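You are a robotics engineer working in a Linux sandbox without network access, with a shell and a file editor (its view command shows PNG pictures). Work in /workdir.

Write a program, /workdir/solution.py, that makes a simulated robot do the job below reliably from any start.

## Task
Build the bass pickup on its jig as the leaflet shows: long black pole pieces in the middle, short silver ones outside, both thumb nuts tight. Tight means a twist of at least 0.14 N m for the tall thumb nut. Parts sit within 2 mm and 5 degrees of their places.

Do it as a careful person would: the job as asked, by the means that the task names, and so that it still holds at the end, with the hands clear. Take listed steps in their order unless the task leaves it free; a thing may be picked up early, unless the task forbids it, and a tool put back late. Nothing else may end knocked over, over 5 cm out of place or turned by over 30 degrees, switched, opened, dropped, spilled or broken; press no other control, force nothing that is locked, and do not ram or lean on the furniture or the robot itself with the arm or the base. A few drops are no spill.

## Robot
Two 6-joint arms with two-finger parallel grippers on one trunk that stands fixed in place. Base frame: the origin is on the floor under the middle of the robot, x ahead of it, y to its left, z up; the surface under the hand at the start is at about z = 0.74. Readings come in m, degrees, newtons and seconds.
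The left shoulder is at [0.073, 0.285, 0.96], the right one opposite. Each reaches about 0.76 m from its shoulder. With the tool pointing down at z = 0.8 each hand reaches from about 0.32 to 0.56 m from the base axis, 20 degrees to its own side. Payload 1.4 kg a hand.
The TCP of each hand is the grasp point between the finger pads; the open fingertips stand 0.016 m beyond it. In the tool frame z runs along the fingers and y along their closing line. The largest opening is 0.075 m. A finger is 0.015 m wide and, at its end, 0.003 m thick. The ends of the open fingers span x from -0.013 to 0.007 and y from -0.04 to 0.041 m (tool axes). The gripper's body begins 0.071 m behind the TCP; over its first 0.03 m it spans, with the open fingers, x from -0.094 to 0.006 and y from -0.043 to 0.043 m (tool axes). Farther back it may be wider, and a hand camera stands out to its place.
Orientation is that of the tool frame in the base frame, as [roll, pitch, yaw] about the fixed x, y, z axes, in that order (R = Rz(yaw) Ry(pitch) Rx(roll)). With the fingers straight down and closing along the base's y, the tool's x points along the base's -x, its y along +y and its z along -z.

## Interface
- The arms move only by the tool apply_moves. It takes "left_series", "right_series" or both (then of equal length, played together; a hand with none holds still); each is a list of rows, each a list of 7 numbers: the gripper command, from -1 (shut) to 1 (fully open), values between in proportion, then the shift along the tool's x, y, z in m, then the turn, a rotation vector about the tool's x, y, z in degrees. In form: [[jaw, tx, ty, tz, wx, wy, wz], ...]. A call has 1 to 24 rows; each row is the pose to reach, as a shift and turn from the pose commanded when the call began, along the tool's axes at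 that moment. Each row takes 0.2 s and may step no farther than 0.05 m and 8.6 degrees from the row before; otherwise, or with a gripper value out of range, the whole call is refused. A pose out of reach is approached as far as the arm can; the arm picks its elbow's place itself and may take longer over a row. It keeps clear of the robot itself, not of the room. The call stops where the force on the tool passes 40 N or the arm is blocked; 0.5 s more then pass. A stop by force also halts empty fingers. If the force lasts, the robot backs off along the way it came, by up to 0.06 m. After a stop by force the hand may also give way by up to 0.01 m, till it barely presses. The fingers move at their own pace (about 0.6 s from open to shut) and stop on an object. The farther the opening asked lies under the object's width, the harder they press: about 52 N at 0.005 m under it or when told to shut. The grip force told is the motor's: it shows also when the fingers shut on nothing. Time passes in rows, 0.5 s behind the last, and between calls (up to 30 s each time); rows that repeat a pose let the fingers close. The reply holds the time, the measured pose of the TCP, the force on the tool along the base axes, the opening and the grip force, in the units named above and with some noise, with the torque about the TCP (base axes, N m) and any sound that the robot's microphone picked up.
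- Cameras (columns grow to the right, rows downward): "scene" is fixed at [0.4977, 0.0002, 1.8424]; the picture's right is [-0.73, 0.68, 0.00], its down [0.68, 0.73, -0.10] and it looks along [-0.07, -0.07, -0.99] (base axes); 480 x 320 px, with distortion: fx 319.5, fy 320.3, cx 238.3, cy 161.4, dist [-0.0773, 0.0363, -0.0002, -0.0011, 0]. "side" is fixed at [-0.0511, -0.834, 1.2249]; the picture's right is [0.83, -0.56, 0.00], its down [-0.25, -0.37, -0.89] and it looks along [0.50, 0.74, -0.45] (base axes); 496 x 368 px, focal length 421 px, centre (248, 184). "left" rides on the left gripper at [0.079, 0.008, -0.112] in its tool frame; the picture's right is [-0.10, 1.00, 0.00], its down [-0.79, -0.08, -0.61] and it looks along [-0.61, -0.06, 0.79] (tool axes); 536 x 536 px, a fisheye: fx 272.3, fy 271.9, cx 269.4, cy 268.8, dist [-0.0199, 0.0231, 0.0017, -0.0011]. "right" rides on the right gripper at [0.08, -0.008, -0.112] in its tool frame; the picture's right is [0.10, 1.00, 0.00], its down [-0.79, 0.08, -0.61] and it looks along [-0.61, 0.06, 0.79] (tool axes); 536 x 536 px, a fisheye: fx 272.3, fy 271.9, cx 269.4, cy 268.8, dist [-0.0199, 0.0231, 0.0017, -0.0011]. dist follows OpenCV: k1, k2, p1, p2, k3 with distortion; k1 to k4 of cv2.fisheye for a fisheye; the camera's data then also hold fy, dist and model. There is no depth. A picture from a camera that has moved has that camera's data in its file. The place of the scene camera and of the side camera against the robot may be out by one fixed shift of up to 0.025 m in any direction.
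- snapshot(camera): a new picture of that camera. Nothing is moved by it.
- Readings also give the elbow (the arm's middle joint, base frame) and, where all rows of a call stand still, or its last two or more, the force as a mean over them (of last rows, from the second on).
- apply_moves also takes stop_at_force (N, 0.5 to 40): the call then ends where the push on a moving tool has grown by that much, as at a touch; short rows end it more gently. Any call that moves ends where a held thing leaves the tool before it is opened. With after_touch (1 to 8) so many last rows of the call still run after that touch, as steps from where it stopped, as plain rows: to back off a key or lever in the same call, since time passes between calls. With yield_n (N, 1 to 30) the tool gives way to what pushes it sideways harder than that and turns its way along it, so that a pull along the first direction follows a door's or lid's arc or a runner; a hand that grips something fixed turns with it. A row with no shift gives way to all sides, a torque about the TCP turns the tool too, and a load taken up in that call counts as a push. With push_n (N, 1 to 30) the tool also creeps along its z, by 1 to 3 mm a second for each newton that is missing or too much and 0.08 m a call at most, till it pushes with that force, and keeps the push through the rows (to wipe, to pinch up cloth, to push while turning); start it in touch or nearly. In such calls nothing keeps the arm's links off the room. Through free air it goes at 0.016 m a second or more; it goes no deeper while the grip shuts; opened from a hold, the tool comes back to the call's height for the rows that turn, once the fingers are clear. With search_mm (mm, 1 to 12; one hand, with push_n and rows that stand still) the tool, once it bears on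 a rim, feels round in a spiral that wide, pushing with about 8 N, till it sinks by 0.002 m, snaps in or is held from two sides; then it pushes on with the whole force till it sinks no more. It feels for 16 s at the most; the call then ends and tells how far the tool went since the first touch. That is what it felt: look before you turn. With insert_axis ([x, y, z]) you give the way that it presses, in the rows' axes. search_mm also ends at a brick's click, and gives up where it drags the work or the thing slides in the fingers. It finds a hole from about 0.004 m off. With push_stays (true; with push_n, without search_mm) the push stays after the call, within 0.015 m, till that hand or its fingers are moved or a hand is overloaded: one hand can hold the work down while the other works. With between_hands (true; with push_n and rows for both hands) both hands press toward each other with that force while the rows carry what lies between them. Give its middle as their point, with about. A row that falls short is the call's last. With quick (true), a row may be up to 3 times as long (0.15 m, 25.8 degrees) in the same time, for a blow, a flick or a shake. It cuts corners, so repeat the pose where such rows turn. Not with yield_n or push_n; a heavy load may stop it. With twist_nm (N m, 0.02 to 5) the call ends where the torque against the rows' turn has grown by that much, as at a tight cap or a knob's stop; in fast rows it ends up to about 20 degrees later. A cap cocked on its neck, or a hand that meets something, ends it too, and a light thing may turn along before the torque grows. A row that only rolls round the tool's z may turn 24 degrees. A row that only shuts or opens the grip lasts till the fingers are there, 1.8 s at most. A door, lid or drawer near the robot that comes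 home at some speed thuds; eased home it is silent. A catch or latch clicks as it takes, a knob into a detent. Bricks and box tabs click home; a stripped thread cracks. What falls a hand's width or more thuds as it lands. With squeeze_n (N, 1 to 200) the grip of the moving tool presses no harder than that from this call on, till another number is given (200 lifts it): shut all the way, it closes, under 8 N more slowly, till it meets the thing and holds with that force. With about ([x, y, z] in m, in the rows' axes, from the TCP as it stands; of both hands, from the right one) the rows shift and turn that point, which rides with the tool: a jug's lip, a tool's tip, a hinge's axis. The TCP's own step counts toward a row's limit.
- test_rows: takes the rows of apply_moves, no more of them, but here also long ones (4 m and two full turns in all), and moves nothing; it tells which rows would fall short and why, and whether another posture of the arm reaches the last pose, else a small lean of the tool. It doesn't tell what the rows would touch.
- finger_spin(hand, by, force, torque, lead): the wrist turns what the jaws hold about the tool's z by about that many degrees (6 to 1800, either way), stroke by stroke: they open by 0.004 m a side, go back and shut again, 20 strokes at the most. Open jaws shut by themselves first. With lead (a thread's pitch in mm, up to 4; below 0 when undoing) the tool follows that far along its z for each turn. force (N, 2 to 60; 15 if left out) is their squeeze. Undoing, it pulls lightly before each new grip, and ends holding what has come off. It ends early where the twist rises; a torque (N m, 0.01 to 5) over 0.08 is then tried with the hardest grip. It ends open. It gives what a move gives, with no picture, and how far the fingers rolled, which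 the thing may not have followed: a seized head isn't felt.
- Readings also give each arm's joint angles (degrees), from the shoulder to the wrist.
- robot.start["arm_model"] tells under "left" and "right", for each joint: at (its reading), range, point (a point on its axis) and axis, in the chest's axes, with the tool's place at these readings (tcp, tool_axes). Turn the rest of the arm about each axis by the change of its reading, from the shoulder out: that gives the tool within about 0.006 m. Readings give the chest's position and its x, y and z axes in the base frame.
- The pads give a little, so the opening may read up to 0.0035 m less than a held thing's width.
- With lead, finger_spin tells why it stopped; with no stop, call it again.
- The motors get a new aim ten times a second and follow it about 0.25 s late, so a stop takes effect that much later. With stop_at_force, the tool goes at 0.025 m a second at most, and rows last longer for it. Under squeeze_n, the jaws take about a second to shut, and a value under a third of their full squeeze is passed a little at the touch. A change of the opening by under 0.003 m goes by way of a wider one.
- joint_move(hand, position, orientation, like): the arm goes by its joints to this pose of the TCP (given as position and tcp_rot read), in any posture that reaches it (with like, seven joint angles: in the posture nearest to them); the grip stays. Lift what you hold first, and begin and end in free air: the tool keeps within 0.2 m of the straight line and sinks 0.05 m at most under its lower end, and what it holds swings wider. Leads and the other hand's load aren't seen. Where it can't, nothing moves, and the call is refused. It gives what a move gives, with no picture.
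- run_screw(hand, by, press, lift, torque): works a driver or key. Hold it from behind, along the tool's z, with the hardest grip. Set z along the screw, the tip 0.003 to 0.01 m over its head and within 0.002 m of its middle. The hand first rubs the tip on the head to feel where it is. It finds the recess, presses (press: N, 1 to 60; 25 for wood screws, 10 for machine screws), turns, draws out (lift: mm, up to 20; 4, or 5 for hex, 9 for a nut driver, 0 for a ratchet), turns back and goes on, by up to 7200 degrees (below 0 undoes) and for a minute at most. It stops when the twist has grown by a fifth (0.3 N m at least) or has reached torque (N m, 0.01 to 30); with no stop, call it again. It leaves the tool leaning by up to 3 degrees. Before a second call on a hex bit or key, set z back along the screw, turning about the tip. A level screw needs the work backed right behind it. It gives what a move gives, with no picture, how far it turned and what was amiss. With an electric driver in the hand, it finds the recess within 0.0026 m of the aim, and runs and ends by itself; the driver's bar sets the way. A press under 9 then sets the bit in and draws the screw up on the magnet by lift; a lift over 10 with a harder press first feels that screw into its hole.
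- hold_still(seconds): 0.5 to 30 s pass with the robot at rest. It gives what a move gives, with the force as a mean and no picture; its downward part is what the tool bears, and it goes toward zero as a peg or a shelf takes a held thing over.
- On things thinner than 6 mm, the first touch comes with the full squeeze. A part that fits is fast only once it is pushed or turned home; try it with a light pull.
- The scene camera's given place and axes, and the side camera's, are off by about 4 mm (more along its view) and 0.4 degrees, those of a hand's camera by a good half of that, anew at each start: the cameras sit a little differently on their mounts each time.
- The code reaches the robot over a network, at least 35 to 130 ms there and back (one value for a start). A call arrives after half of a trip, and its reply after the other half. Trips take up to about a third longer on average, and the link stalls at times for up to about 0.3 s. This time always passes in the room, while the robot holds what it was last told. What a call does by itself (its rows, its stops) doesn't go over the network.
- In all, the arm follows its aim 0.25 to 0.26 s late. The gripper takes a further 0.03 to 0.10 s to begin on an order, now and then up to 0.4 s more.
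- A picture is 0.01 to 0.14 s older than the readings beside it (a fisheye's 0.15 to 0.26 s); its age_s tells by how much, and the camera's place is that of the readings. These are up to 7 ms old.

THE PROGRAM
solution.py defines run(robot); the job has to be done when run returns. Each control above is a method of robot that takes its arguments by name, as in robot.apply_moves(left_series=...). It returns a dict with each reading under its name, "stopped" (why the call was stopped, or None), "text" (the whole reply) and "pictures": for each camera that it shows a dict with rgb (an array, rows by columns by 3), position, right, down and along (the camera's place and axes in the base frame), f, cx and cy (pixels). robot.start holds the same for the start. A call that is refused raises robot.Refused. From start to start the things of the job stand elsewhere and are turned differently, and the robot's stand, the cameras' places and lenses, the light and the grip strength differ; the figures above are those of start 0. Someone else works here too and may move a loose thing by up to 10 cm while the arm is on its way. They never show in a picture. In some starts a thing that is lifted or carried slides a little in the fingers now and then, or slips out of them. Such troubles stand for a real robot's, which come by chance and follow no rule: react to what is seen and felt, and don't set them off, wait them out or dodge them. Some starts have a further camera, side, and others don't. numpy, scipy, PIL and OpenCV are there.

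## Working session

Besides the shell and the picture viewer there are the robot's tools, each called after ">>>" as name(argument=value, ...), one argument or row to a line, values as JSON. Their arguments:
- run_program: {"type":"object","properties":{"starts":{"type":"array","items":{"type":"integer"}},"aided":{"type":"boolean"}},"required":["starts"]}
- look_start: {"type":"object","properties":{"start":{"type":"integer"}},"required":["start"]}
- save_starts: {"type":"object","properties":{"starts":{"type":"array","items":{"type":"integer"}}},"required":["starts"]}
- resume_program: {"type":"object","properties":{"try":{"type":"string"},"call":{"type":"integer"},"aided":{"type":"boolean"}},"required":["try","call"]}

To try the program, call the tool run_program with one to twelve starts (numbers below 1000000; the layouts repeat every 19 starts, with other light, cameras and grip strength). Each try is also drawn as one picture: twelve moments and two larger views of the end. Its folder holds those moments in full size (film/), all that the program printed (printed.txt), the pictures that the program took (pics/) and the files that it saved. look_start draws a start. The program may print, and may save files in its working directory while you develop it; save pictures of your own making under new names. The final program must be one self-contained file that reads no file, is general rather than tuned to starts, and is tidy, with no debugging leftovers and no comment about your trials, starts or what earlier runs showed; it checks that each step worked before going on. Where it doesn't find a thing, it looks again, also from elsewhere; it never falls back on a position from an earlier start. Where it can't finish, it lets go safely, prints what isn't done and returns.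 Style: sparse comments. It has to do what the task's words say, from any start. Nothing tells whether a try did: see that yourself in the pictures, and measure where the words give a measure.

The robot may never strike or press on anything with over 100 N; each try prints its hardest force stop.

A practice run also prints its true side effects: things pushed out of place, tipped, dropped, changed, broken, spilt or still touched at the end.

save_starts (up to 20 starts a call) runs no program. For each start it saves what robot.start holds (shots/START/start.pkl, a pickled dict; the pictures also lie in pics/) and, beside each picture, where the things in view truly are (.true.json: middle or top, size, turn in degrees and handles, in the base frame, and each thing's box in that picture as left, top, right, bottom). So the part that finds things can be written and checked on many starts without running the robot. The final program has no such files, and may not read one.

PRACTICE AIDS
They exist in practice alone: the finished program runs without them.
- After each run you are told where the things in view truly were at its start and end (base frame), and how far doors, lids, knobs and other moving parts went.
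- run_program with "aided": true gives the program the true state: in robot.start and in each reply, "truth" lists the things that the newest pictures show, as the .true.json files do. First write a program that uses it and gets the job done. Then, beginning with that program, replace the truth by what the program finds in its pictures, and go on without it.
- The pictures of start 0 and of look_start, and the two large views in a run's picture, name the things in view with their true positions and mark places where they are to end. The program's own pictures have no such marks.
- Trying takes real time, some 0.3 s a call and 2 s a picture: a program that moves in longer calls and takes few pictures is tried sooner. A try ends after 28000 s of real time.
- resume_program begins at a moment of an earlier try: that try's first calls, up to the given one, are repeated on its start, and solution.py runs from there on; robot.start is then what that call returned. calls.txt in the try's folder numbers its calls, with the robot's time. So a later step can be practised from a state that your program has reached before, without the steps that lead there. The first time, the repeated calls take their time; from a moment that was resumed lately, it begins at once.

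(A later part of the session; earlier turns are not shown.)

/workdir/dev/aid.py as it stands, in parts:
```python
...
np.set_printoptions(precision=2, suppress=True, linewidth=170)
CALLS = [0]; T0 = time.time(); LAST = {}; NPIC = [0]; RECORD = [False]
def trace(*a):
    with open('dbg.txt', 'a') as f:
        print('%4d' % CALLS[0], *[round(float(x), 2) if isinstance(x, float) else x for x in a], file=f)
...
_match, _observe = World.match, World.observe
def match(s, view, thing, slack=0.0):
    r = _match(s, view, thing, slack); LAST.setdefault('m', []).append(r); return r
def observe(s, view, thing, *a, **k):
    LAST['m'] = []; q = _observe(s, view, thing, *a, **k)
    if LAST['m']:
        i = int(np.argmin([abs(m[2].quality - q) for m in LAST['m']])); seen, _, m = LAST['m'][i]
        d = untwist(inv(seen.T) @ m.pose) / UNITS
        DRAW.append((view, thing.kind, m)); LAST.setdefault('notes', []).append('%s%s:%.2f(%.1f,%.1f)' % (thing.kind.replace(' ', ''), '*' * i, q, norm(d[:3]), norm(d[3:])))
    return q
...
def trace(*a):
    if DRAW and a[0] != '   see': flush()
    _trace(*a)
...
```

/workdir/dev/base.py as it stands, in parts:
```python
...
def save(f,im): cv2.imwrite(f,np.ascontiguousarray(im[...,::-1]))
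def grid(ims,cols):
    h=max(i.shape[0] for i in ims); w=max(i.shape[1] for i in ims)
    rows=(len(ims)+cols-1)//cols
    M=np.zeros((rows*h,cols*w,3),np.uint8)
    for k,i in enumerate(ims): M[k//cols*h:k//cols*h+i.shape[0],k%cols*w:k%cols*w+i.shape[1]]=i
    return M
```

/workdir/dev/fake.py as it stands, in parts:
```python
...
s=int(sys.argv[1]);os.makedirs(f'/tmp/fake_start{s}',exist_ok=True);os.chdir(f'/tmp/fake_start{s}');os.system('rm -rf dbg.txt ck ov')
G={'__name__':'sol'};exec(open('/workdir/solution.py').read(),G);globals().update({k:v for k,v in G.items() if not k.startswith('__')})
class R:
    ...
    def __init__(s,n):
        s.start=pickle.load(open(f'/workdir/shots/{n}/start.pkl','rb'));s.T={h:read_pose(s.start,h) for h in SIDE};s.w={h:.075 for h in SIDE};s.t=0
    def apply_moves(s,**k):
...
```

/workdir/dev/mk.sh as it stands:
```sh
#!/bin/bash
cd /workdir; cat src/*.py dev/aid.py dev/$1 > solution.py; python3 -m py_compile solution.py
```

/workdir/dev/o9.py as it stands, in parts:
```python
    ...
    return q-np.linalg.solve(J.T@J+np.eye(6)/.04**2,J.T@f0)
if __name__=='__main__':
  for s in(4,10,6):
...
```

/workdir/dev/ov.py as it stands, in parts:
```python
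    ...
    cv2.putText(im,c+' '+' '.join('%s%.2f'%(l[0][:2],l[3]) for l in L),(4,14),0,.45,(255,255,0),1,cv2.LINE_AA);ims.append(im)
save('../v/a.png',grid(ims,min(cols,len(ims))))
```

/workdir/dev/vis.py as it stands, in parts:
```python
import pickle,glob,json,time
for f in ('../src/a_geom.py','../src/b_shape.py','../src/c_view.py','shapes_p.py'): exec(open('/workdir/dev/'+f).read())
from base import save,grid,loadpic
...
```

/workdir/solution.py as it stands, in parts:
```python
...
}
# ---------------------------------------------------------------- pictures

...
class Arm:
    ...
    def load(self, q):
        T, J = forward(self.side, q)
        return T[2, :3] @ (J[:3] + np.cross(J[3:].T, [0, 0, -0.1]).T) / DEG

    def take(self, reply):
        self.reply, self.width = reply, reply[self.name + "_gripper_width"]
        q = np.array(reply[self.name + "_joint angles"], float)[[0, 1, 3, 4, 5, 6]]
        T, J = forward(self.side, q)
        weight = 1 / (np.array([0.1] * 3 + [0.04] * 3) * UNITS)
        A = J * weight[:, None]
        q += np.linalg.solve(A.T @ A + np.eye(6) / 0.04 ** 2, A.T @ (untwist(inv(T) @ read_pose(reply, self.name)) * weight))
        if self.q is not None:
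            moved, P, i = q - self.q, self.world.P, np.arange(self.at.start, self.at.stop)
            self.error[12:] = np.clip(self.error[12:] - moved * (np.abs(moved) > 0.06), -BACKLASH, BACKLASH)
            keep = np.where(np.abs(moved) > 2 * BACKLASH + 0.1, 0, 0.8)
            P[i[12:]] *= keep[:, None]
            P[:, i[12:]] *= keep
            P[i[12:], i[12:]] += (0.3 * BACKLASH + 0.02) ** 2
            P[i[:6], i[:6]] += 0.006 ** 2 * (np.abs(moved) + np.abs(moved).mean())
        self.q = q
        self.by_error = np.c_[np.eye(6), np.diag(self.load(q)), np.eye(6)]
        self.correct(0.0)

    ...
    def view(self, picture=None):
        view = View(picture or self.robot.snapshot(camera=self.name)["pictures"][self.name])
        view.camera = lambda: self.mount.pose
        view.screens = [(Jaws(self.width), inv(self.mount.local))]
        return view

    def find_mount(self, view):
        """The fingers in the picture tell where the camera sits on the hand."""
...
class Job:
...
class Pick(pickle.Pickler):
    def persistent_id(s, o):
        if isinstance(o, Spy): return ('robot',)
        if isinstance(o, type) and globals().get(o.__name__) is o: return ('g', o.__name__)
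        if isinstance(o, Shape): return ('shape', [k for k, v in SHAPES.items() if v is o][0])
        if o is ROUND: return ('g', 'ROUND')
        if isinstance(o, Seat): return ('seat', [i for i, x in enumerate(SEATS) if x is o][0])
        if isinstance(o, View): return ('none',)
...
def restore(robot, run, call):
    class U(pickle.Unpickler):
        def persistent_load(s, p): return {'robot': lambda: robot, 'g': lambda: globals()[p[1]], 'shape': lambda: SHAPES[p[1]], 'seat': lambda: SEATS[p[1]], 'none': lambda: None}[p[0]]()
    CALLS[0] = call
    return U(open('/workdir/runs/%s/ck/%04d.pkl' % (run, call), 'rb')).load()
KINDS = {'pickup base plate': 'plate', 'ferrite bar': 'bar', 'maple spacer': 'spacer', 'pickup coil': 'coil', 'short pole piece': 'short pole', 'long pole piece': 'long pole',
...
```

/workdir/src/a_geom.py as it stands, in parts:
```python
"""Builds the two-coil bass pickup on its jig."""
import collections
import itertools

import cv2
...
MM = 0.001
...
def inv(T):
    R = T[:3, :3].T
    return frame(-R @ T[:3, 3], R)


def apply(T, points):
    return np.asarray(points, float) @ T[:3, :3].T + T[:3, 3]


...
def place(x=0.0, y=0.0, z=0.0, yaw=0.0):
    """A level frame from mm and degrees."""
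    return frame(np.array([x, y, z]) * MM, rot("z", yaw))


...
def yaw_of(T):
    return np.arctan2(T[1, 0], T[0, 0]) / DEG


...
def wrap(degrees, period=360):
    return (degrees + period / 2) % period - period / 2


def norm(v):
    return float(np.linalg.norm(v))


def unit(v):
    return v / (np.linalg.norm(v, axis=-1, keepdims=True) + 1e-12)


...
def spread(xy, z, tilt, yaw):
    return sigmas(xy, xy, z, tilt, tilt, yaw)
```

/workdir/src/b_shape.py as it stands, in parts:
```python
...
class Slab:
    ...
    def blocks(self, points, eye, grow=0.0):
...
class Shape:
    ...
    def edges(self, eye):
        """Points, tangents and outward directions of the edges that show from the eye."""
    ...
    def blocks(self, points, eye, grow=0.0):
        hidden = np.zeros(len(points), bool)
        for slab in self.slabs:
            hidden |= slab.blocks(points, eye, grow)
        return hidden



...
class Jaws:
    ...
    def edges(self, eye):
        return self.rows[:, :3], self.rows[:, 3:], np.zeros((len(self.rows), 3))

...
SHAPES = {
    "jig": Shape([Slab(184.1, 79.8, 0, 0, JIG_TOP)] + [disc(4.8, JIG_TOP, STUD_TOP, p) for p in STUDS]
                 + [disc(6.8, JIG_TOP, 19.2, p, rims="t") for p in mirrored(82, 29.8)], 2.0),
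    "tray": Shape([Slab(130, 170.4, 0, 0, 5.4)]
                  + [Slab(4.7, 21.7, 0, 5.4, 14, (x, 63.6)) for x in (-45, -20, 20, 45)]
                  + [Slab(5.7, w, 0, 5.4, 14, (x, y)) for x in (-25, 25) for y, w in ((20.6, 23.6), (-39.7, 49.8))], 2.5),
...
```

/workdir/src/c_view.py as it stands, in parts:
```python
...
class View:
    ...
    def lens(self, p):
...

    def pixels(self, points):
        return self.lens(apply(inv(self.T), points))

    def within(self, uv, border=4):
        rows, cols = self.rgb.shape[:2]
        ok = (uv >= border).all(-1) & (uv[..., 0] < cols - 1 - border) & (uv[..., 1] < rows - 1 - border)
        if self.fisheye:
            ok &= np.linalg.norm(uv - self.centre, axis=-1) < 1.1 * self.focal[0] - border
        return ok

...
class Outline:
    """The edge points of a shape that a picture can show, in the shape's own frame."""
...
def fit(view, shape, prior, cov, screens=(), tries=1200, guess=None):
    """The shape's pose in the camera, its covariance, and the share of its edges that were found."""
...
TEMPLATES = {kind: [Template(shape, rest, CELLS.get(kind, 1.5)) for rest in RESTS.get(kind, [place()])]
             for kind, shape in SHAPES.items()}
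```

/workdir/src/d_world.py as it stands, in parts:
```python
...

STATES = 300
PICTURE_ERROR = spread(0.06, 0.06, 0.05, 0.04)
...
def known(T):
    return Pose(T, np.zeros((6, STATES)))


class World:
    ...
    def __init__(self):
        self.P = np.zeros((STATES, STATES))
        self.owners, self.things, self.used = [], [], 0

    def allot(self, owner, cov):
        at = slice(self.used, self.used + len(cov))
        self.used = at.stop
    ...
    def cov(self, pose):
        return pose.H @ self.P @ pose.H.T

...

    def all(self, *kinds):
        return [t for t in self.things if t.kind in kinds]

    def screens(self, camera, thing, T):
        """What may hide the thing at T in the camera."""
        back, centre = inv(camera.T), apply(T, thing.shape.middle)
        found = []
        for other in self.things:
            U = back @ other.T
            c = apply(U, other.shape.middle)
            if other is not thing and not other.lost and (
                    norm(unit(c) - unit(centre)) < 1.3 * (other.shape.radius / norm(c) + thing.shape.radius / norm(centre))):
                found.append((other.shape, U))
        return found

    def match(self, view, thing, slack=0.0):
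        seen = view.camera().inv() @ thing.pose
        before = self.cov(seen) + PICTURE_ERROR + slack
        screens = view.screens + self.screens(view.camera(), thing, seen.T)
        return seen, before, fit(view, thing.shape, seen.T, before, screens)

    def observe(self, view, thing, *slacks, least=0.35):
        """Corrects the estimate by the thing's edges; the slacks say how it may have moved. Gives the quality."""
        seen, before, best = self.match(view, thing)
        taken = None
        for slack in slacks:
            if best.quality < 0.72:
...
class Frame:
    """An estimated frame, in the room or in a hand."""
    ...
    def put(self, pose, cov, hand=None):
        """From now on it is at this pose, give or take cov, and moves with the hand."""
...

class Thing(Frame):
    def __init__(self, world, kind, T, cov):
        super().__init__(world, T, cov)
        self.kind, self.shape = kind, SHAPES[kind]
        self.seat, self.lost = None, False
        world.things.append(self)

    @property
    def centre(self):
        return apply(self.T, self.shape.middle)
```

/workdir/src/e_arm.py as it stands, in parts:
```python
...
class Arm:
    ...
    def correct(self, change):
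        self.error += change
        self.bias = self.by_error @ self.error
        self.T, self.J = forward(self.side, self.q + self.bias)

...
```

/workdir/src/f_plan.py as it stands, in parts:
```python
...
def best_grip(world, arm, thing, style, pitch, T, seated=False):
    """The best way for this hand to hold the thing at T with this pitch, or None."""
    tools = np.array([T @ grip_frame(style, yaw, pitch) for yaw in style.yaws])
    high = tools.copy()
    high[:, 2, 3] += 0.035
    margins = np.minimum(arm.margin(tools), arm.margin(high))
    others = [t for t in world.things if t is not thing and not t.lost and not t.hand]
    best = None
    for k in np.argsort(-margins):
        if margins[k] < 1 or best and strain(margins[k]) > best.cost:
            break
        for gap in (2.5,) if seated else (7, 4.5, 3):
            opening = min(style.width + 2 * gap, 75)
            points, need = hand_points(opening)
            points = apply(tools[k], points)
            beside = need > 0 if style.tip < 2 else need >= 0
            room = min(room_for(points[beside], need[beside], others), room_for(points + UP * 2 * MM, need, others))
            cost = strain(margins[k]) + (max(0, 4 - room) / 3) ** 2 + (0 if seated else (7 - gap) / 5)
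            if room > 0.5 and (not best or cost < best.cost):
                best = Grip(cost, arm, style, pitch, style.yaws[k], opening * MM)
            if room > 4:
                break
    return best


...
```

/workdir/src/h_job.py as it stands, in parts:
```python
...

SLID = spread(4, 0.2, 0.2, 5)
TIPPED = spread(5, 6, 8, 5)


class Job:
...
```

```bash
cd /workdir; cat runs/013_start3/dbg.txt; cat > dev/rep.py <<'E'
# replays recorded replies: from rep import *; robot=Replay(dir)
import pickle,os,sys,glob,time,json,numpy as np
G={'__name__':'sol'};exec(open('/workdir/solution.py').read(),G);globals().update({k:v for k,v in G.items() if not k.startswith('__')})
def records(run):
    d=glob.glob('/workdir/runs/'+run)[0]
    return pickle.load(open(d+'/start.pkl','rb')),[pickle.load(open(f,'rb')) for f in sorted(glob.glob(d+'/rec/*.pkl'))]
class Stub:
    def __init__(s,start): s.start=start
def replay_views(run):
    """yields (job, arm, view) for each hand picture"""
    start,rec=records(run);job=Job(Stub(start))
    for arm in job.arms: arm.find_mount(arm.view(start['pictures'][arm.name]))
    for name,r in rec:
        if name!='snapshot':
            for arm in job.arms:
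                q=np.array(r[arm.name+'_joint angles'])[[0,1,3,4,5,6]]
                if np.abs(q-arm.q).max()>0.3: arm.take(r)
        else:
            for arm in job.arms:
                if arm.name in r['pictures']: yield job,arm,arm.view(r['pictures'][arm.name])
def truths(run):
    start,rec=records(run);L=list(start['truth'])
    for name,r in rec: L+=r.get('truth') or []
    return list({(t['name'],tuple(np.round(t['centre'],2))):t for t in L}.values())
E
cd dev; python3 - <<'E'
from rep import *
from base import grid,save
ims=[v.rgb.astype(np.uint8) for _,_,v in replay_views('013_start8')]
save('../v/a.png',cv2.resize(grid(ims,4),None,fx=.75,fy=.75,interpolation=cv2.INTER_AREA))
for t in truths('013_start8'): print(t['name'],t['centre'])
E
```

```text
   0 mount True
   0 mount True
   4 [(0.4, array([0.56, 0.12]), np.float64(93.91304347826087)), (0.31, array([ 0.48, -0.06]), np.float64(117.39130434782608)), (0.31, array([0.55, 0.21]), np.float64(93.91304347826087))]
  21 skip None
  32 cpu 3.15 real 75.43
pickup base plate [0.311, 0.167, 0.749]
ferrite bar [0.621, 0.228, 0.757]
maple spacer [0.529, 0.227, 0.757]
pickup coil [0.343, 0.096, 0.746]
maple spacer [0.531, 0.162, 0.757]
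pickup coil [0.74, 0.236, 0.746]
short pole piece [0.485, -0.224, 0.757]
long pole piece [0.502, -0.249, 0.759]
long pole piece [0.536, -0.298, 0.759]
short pole piece [0.519, -0.273, 0.757]
short pole piece [0.53, -0.229, 0.757]
long pole piece [0.675, -0.022, 0.754]
long pole piece [0.547, -0.254, 0.759]
short pole piece [0.564, -0.279, 0.757]
pickup shell [0.395, -0.105, 0.751]
tall thumb nut [0.623, -0.305, 0.754]
```

View /workdir/v/a.png

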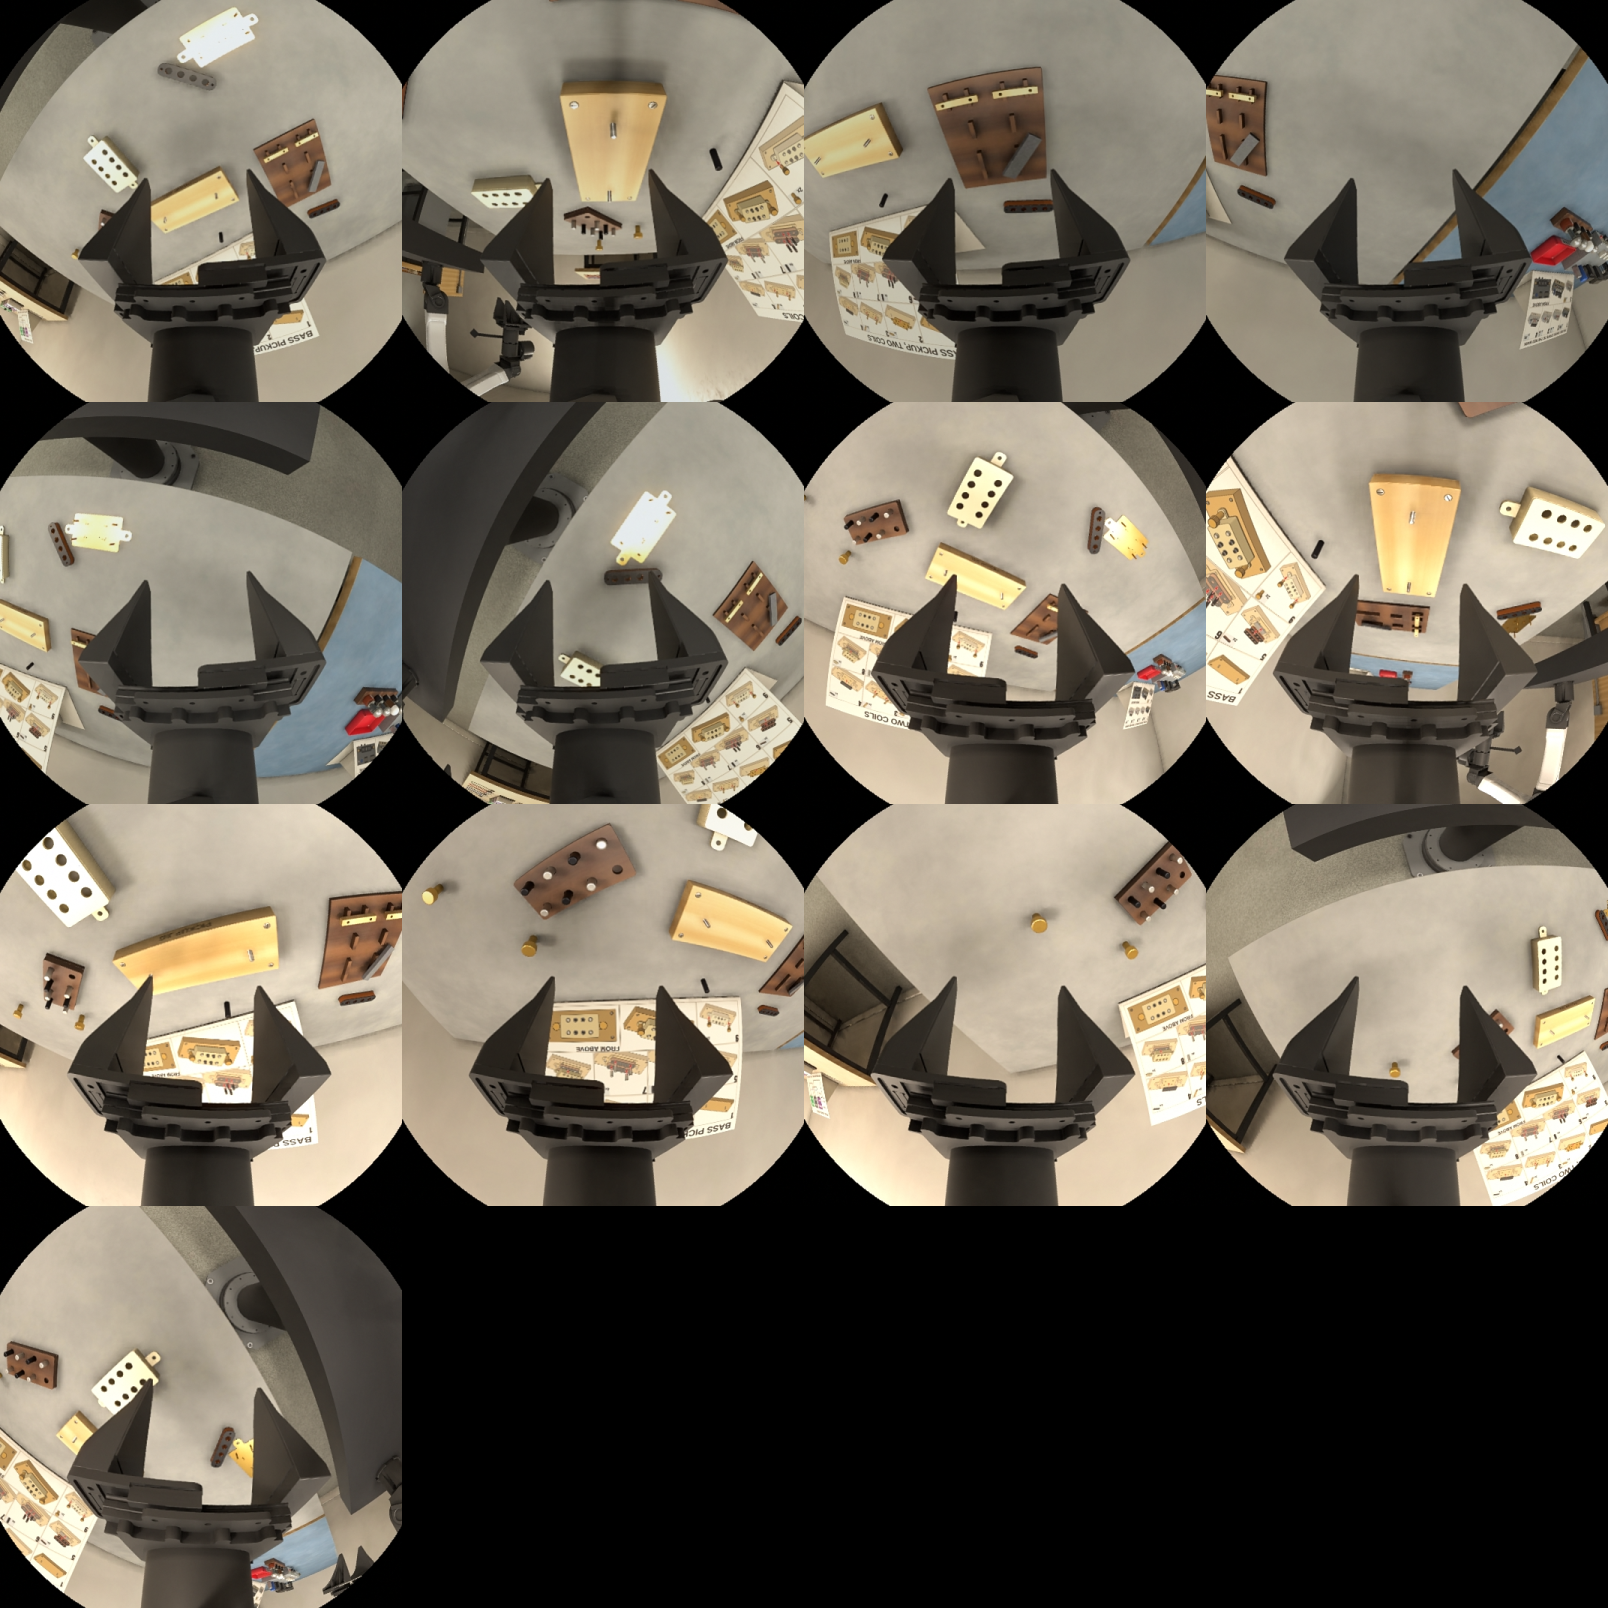

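```bash
cd /workdir; python3 - <<'E'
s=open('src/d_world.py').read()
s=s.replace('''        self.owners, self.things, self.used = [], [], 0
''','''        self.owners, self.things, self.used = [], [], 0
        self.cameras = collections.deque(Frame(self, np.eye(4), np.zeros((6, 6))) for _ in range(16))
        self.free = [Thing(self) for _ in range(26)]
''')
s=s.replace("STATES = 300","STATES = 306")
s=s.replace('''    def all(self, *kinds):''','''    def keep(self, view):
        """Makes a picture usable after its arm has moved on."""
        camera = self.cameras[0]
        self.cameras.rotate()
        camera.put(view.camera(), 0.0)
        view.camera = lambda: camera.pose
        return view

    def add(self, kind, pose, cov):
        thing = self.free.pop()
        thing.kind, thing.shape, thing.seat = kind, SHAPES[kind], None
        thing.put(pose, cov)
        self.things.append(thing)
        return thing

    def forget(self, thing):
        thing.put(known(np.eye(4)), 0.0)
        self.things.remove(thing)
        self.free.append(thing)

    @contextlib.contextmanager
    def supposing(self):
        """What is learnt within is unlearnt afterwards."""
        P, states = self.P.copy(), [dict(vars(owner)) for owner in self.owners]
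        things, free = list(self.things), list(self.free)
        yield
        self.P, self.things, self.free = P, things, free
        for owner, state in zip(self.owners, states):
            vars(owner).update(state)

    def all(self, *kinds):''')
s=s.replace(" and not other.lost and ("," and (")
s=s.replace('''    def match(self, view, thing, slack=0.0):
        seen = view.camera().inv() @ thing.pose
        before = self.cov(seen) + PICTURE_ERROR + slack
        screens = view.screens + self.screens(view.camera(), thing, seen.T)
        return seen, before, fit(view, thing.shape, seen.T, before, screens)

    def observe(self, view, thing, *slacks, least=0.35):
        """Corrects the estimate by the thing's edges; the slacks say how it may have moved. Gives the quality."""
        seen, before, best = self.match(view, thing)
        taken = None
''','''    def match(self, view, thing, slack=0.0, guess=None):
        seen = view.camera().inv() @ thing.pose
        before = self.cov(seen) + PICTURE_ERROR + slack
        screens = view.screens + self.screens(view.camera(), thing, seen.T)
        return seen, before, fit(view, thing.shape, seen.T, before, screens, guess=guess)

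    def observe(self, view, thing, *slacks, least=0.35, guess=None):
        """Corrects the estimate by the thing's edges; the slacks say how it may have moved. Gives the quality."""
        seen, before, best = self.match(view, thing, guess=guess)
        taken = None
''')
s=s[:s.index('class Thing(Frame)')]+'''class Thing(Frame):
    def __init__(self, world):
        super().__init__(world, np.eye(4), np.zeros((6, 6)))
        self.kind = self.shape = self.seat = None

    @property
    def centre(self):
        return apply(self.T, self.shape.middle)
'''
open('src/d_world.py','w').write(s)
s=open('src/a_geom.py').read().replace("import collections\n","import collections\nimport contextlib\n");open('src/a_geom.py','w').write(s)
s=open('src/e_arm.py').read().replace("        self.error += change\n","        self.error = self.error + change\n");open('src/e_arm.py','w').write(s)
s=open('src/f_plan.py').read().replace(" and not t.lost","");open('src/f_plan.py','w').write(s)
E
cat > src/g_find.py <<'E'


# ---------------------------------------------------------------- finding things

BENCH = (0.17, 0.80, -0.62, 0.68)
SLID = spread(4, 0.2, 0.2, 5)
TIPPED = spread(4, 7, 9, 5)
COUNTS = {"tray": 1, "rack": 1, "shell": 1, "plate": 1, "coil": 2, "spacer": 2, "nut": 2, "bar": 1,
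          "long pole": 4, "short pole": 4}


def level_cov(T, xy, z, tilt, yaw):
    """A spread along the room's axes, for a frame that may lie on its side."""
    A = np.kron(np.eye(2), T[:3, :3].T)
    return A @ spread(xy, z, tilt, yaw) @ A.T


def around(point, radius):
    return point[0] - radius, point[0] + radius, point[1] - radius, point[1] + radius


class Finder:
    """Looks for things in a set of pictures."""

    def __init__(self, world, views):
        self.world, self.views = world, views
        self.masks = [self.clear_part(view) for view in views]
        for thing in world.things:
            self.explain(thing)

    @staticmethod
    def clear_part(view):
        rows, cols = view.rgb.shape[:2]
        uv = np.stack(np.meshgrid(np.linspace(0, cols - 1, 90), np.linspace(0, rows - 1, 90)), -1).reshape(-1, 2)
        jaws, T = view.screens[0]
        hidden = jaws.blocks(apply(inv(T), view.rays(uv) * 0.3), inv(T)[:3, 3], 2 * MM)
        mask = (view.within(uv, 8) & ~hidden).reshape(90, 90).astype(np.float32)
        return cv2.resize(cv2.erode(mask, np.ones((2, 2))), (cols, rows))

    def explain(self, thing):
        """The edges of a known thing count for no other."""
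        for view, mask in zip(self.views, self.masks):
            T = inv(view.camera().T) @ thing.T
            for u, v in view.lens(apply(T, Outline(view, thing.shape, T).p)):
                cv2.circle(mask, (int(u + 0.5), int(v + 0.5)), 2, 0, -1)

    def weights(self, shape, T):
        """How well each picture shows a shape at T."""
        found = []
        for view in self.views:
            seen = inv(view.camera().T) @ T
            eye = inv(seen)[:3, 3]
            share = len(Outline(view, shape, seen, view.screens).p) / len(shape.edges(eye)[0])
            steep = (view.camera().T[2, 3] - T[2, 3]) / norm(eye)
            found.append((share > 0.45) * share * steep * (0.25 / max(norm(eye), 0.2)) ** 2)
        return np.array(found)

    def spots(self, kind, box, count):
        found = []
        for view, mask in zip(self.views, self.masks):
            camera = view.camera().T
            near = around(camera[:2, 3] + 0.3 * camera[:2, 2] - 0.09 * camera[:2, 1], 0.33)
            part = [f(a, b) for f, a, b in zip((max, min, max, min), box, near)]
            if part[0] < part[1] and part[2] < part[3]:
                for template in TEMPLATES[kind]:
                    found += template.spots(view, camera, mask, part, count + 1)
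        merged = []
        for score, T in sorted(found, key=lambda spot: -spot[0]):
            for spot in merged:
                if norm(T[:3, 3] - spot[1][:3, 3]) < 0.008 and np.abs(np.diag(T[:3, :3].T @ spot[1][:3, :3]))[
                        2 if "pole" in kind or kind == "nut" else 0] > 0.95:
                    spot[0] += score / spot[2]
                    spot[2] *= 2
                    break
            else:
                merged.append([score, T, 2])
        return [(s, T) for s, T, _ in sorted(merged, key=lambda spot: -spot[0])]

    def settle(self, kind, pose, cov):
        """Adds a thing near the pose and fits it to the best pictures. Gives it and its mean quality."""
        thing = self.world.add(kind, pose, cov)
        weights = self.weights(thing.shape, thing.T)
        order = [k for k in np.argsort(-weights)[:4] if weights[k] > max(0.05, 0.15 * weights.max())]
        quality = [self.world.observe(self.views[k], thing) for k in order]
        return thing, np.dot(quality, weights[order]) / (weights[order].sum() + 0.05)

    def rate(self, kind, pose, cov):
        with self.world.supposing():
            thing, quality = self.settle(kind, pose, cov)
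            trace("     rate", thing, quality)
            return quality
E
cat >> /tmp/patch.py <<'E'
E
python3 - <<'E'
s=open('/workdir/src/c_view.py').read()
s=s.replace('''    def pixels(self, points):
        return self.lens(apply(inv(self.T), points))
''','''    def rays(self, uv):
        x = (uv - self.centre) / self.focal
        a = np.linalg.norm(x, axis=-1, keepdims=True)
        return np.concatenate([unit(x) * np.sin(a), np.cos(a)], -1)
''')
open('/workdir/src/c_view.py','w').write(s)
s=open('/workdir/src/h_job.py').read()
s=s.replace('''SLID = spread(4, 0.2, 0.2, 5)
TIPPED = spread(5, 6, 8, 5)

''','')
open('/workdir/src/h_job.py','w').write(s)
s=open('/workdir/dev/aid.py').read()
s=s.replace('''def match(s, view, thing, slack=0.0):
    r = _match(s, view, thing, slack)''','''def match(s, view, thing, *a, **k):
    r = _match(s, view, thing, *a, **k)''')
s=s.replace("    if LAST['m']:\n","    if LAST['m'] and not QUIET[0]:\n").replace("RECORD = [False]","RECORD = [False]; QUIET = [False]")
open('/workdir/dev/aid.py','w').write(s)
E
cd dev; ./mk.sh d1.py; cat > s1.py <<'E'
from rep import *
import rep
QUIET[0]=True
G['trace']=lambda *a:print(*[round(float(x),2) if isinstance(x,float) else x for x in a]) if VERB else None
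VERB=False
def calibrated(s):
    views=[];first=set()
    for job,arm,view in replay_views('013_start%d'%s):
        w=job.world;guess=None
        if arm.name not in first:
            F=Finder(w,[view]) if not w.things else None
            mask=Finder.clear_part(view)
            sc,T=TEMPLATES['jig'][0].spots(view,view.camera().T,mask,(.33,.67,-.22,.27),1,1.5)[0]
            if not w.things: job.jig=w.add('jig',known(T),spread(40,.2,.05,8))
            T=T@place(yaw=180*round(wrap(yaw_of(job.jig.T)-yaw_of(T))/180))
            guess=inv(view.camera().T)@T;first.add(arm.name)
        wt=Finder(w,[view]).weights(job.jig.shape,job.jig.T)[0]
        q=w.observe(view,job.jig,guess=guess,least=.45) if wt>.12 else 0
        print('%.2f/%.2f'%(q,wt),end=' ')
        views.append(w.keep(view))
    print();print(s,job.jig,job.arms[0].error[:12],job.arms[1].error[:12])
    return job,views
if __name__=='__main__':
    for s in (0,1,2,3,5,7,8,9,10,15,16,17): calibrated(s)
E
time python3 s1.py
```

```text
0.76/0.25 0.71/0.70 0.65/0.44 0.00/0.12 0.00/0.00 0.00/0.06 0.00/0.00 0.81/0.38 0.71/1.01 0.78/0.71 0.81/0.69 0.00/0.00 0.82/0.17 0.82/0.16 
0 jig(500,-93,-0.0,88,0.1) [ 0.81  0.33 -1.24 -1.07 -1.68  0.27 -0.   -0.63 -0.31 -3.    0.57  0.  ] [-1.25 -0.74 -0.13  0.86  0.72 -3.56  0.   -1.72 -2.07 -2.25 -1.66 -0.03]
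0.79/0.33 0.65/0.92 0.78/0.77 0.00/0.00 0.00/0.00 0.00/0.10 0.00/0.00 0.72/0.42 0.65/0.98 0.77/0.82 0.69/0.30 0.00/0.00 0.74/0.17 0.65/0.20 
1 jig(452,-24,-0.0,91,0.0) [-0.23 -0.26 -0.37  0.2   0.89 -3.71  0.   -1.34 -0.66 -0.69 -0.71  0.02] [ 0.4  -0.18 -1.39 -0.79 -0.77 -1.1   0.   -1.43 -1.97 -1.83 -0.23  0.02]
0.75/0.25 0.68/0.83 0.72/0.58 0.76/0.21 0.00/0.00 0.00/0.08 0.00/0.00 0.78/0.38 0.72/0.91 0.80/0.81 0.74/0.45 0.00/0.00 0.80/0.15 0.00/0.00 
2 jig(499,-27,-0.0,91,0.1) [-1.03 -0.1  -1.52  1.65 -0.35  2.68  0.   -1.34 -3.07 -4.6   5.71 -0.02] [ 0.28  0.03 -1.23  0.27 -0.27 -1.97 -0.   -1.03 -1.21 -4.09  4.1   0.03]
0.82/0.30 0.71/0.94 0.78/0.79 0.77/0.73 0.00/0.10 0.00/0.10 0.82/0.16 0.76/0.13 0.68/0.53 0.00/0.11 0.00/0.00 0.00/0.04 0.00/0.00 
3 jig(546,130,0.0,91,0.0) [-1.57  0.68 -1.12  2.61 -1.27 -3.94 -0.   -0.38 -0.3  -2.03  0.07 -0.01] [ 0.01 -0.06 -1.13 -0.02 -2.2  -0.9  -0.   -1.14 -2.01 -6.36  0.16  0.01]
0.72/0.35 0.66/0.93 0.76/0.70 0.00/0.00 0.00/0.00 0.00/0.09 0.00/0.00 0.72/0.43 0.64/0.93 0.74/0.88 0.69/0.30 0.00/0.00 0.74/0.17 0.00/0.00 
5 jig(439,-42,-0.0,89,0.0) [ 2.56  0.3  -0.88  0.36  2.04  0.18  0.   -0.78  0.34 -0.8  -0.7  -0.01] [ -1.59  -0.08   0.2    3.42  -0.02  -2.57  -0.     0.01  -4.39 -10.18  -1.64   0.01]
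0.75/0.50 0.71/1.02 0.76/0.74 0.72/0.50 0.00/0.00 0.76/0.24 0.69/0.28 0.77/0.21 0.73/0.77 0.00/0.00 0.00/0.00 0.00/0.00 0.00/0.00 
7 jig(450,113,-0.1,89,0.0) [ 1.58 -0.84 -0.83 -0.82  1.42  0.23  0.   -1.94 -3.25 -2.44 -2.31 -0.01] [-1.16 -0.17 -0.89  2.48  0.56  0.38 -0.   -1.67 -3.58 -7.93  4.17  0.02]
0.73/0.23 0.62/0.76 0.82/0.29 0.00/0.00 0.00/0.08 0.00/0.00 0.77/0.29 0.73/0.73 0.76/0.67 0.80/0.45 0.00/0.00 0.77/0.13 0.00/0.00 
8 jig(554,-7,-0.0,92,0.1) [-2.37  0.08  0.43  1.69  1.35 -0.11  0.    1.59 -3.32 -7.35  2.16  0.  ] [ 1.64  0.2  -1.91 -2.76 -2.44 -1.95 -0.   -0.52 -4.23 -7.72  3.78  0.04]
0.80/0.36 0.67/0.97 0.78/0.77 0.78/0.65 0.00/0.00 0.82/0.18 0.00/0.00 0.74/0.23 0.72/0.72 0.71/0.47 0.71/0.13 0.00/0.00 0.00/0.06 0.00/0.00 
9 jig(501,89,-0.0,93,0.0) [-2.88  0.52 -1.52  3.52 -0.01  1.06  0.   -0.63 -2.34 -6.73  3.14  0.02] [ 1.76 -0.08 -1.52 -2.86 -1.03  0.16  0.   -0.92 -2.44 -7.98  0.2   0.05]
0.80/0.32 0.67/0.92 0.79/0.73 0.85/0.40 0.00/0.00 0.81/0.15 0.00/0.00 0.66/0.31 0.65/0.78 0.69/0.74 0.68/0.23 0.00/0.00 0.00/0.09 0.00/0.00 
10 jig(501,31,-0.0,92,0.0) [-2.31  0.16 -1.33  2.74 -1.06  1.56 -0.   -0.85 -2.89 -4.68  2.44 -0.01] [ 0.84  0.41 -1.24 -1.12 -1.01  0.14  0.    0.48 -1.81 -4.11  3.16 -0.08]
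0.82/0.40 0.71/0.98 0.82/0.81 0.81/0.25 0.00/0.00 0.80/0.17 0.00/0.00 0.70/0.38 0.65/0.84 0.80/0.93 0.00/0.00 0.00/0.00 0.00/0.09 0.00/0.00 
15 jig(440,18,-0.0,90,0.0) [-0.2   0.02 -0.9   2.24 -0.51  0.64  0.   -1.49 -1.97 -1.97 -1.85  0.05] [ 0.    0.79 -1.77  4.47  2.39  0.68 -0.   -1.31 -1.01 -7.43  0.85  0.07]
0.76/0.45 0.63/0.94 0.76/0.78 0.74/0.26 0.00/0.00 0.77/0.15 0.00/0.00 0.71/0.37 0.67/0.96 0.77/0.73 0.00/0.00 0.00/0.00 0.00/0.10 0.00/0.00 
16 jig(452,11,-0.1,89,0.0) [ 0.64 -0.59 -0.97 -1.25 -0.84  1.44  0.   -2.43 -0.88 -0.73  0.33  0.02] [-1.38  0.16 -0.64  1.81  0.42  0.52 -0.   -1.13 -0.72 -1.32  0.31  0.01]
0.75/0.25 0.63/0.87 0.00/0.00 0.00/0.00 0.00/0.07 0.00/0.00 0.76/0.49 0.62/0.95 0.77/0.92 0.69/0.42 0.00/0.00 0.74/0.21 0.68/0.24 
17 jig(446,-77,-0.0,90,0.0) [-0.98  0.91 -1.35  2.86 -0.4  -0.84  0.   -0.68 -0.2  -3.24  3.97  0.03] [ 0.35  0.15 -0.86  0.81  0.15  1.35  0.   -0.6  -1.38 -5.65 -1.15 -0.02]
real	1m5.744s
user	1m16.128s
sys	0m1.028s
```

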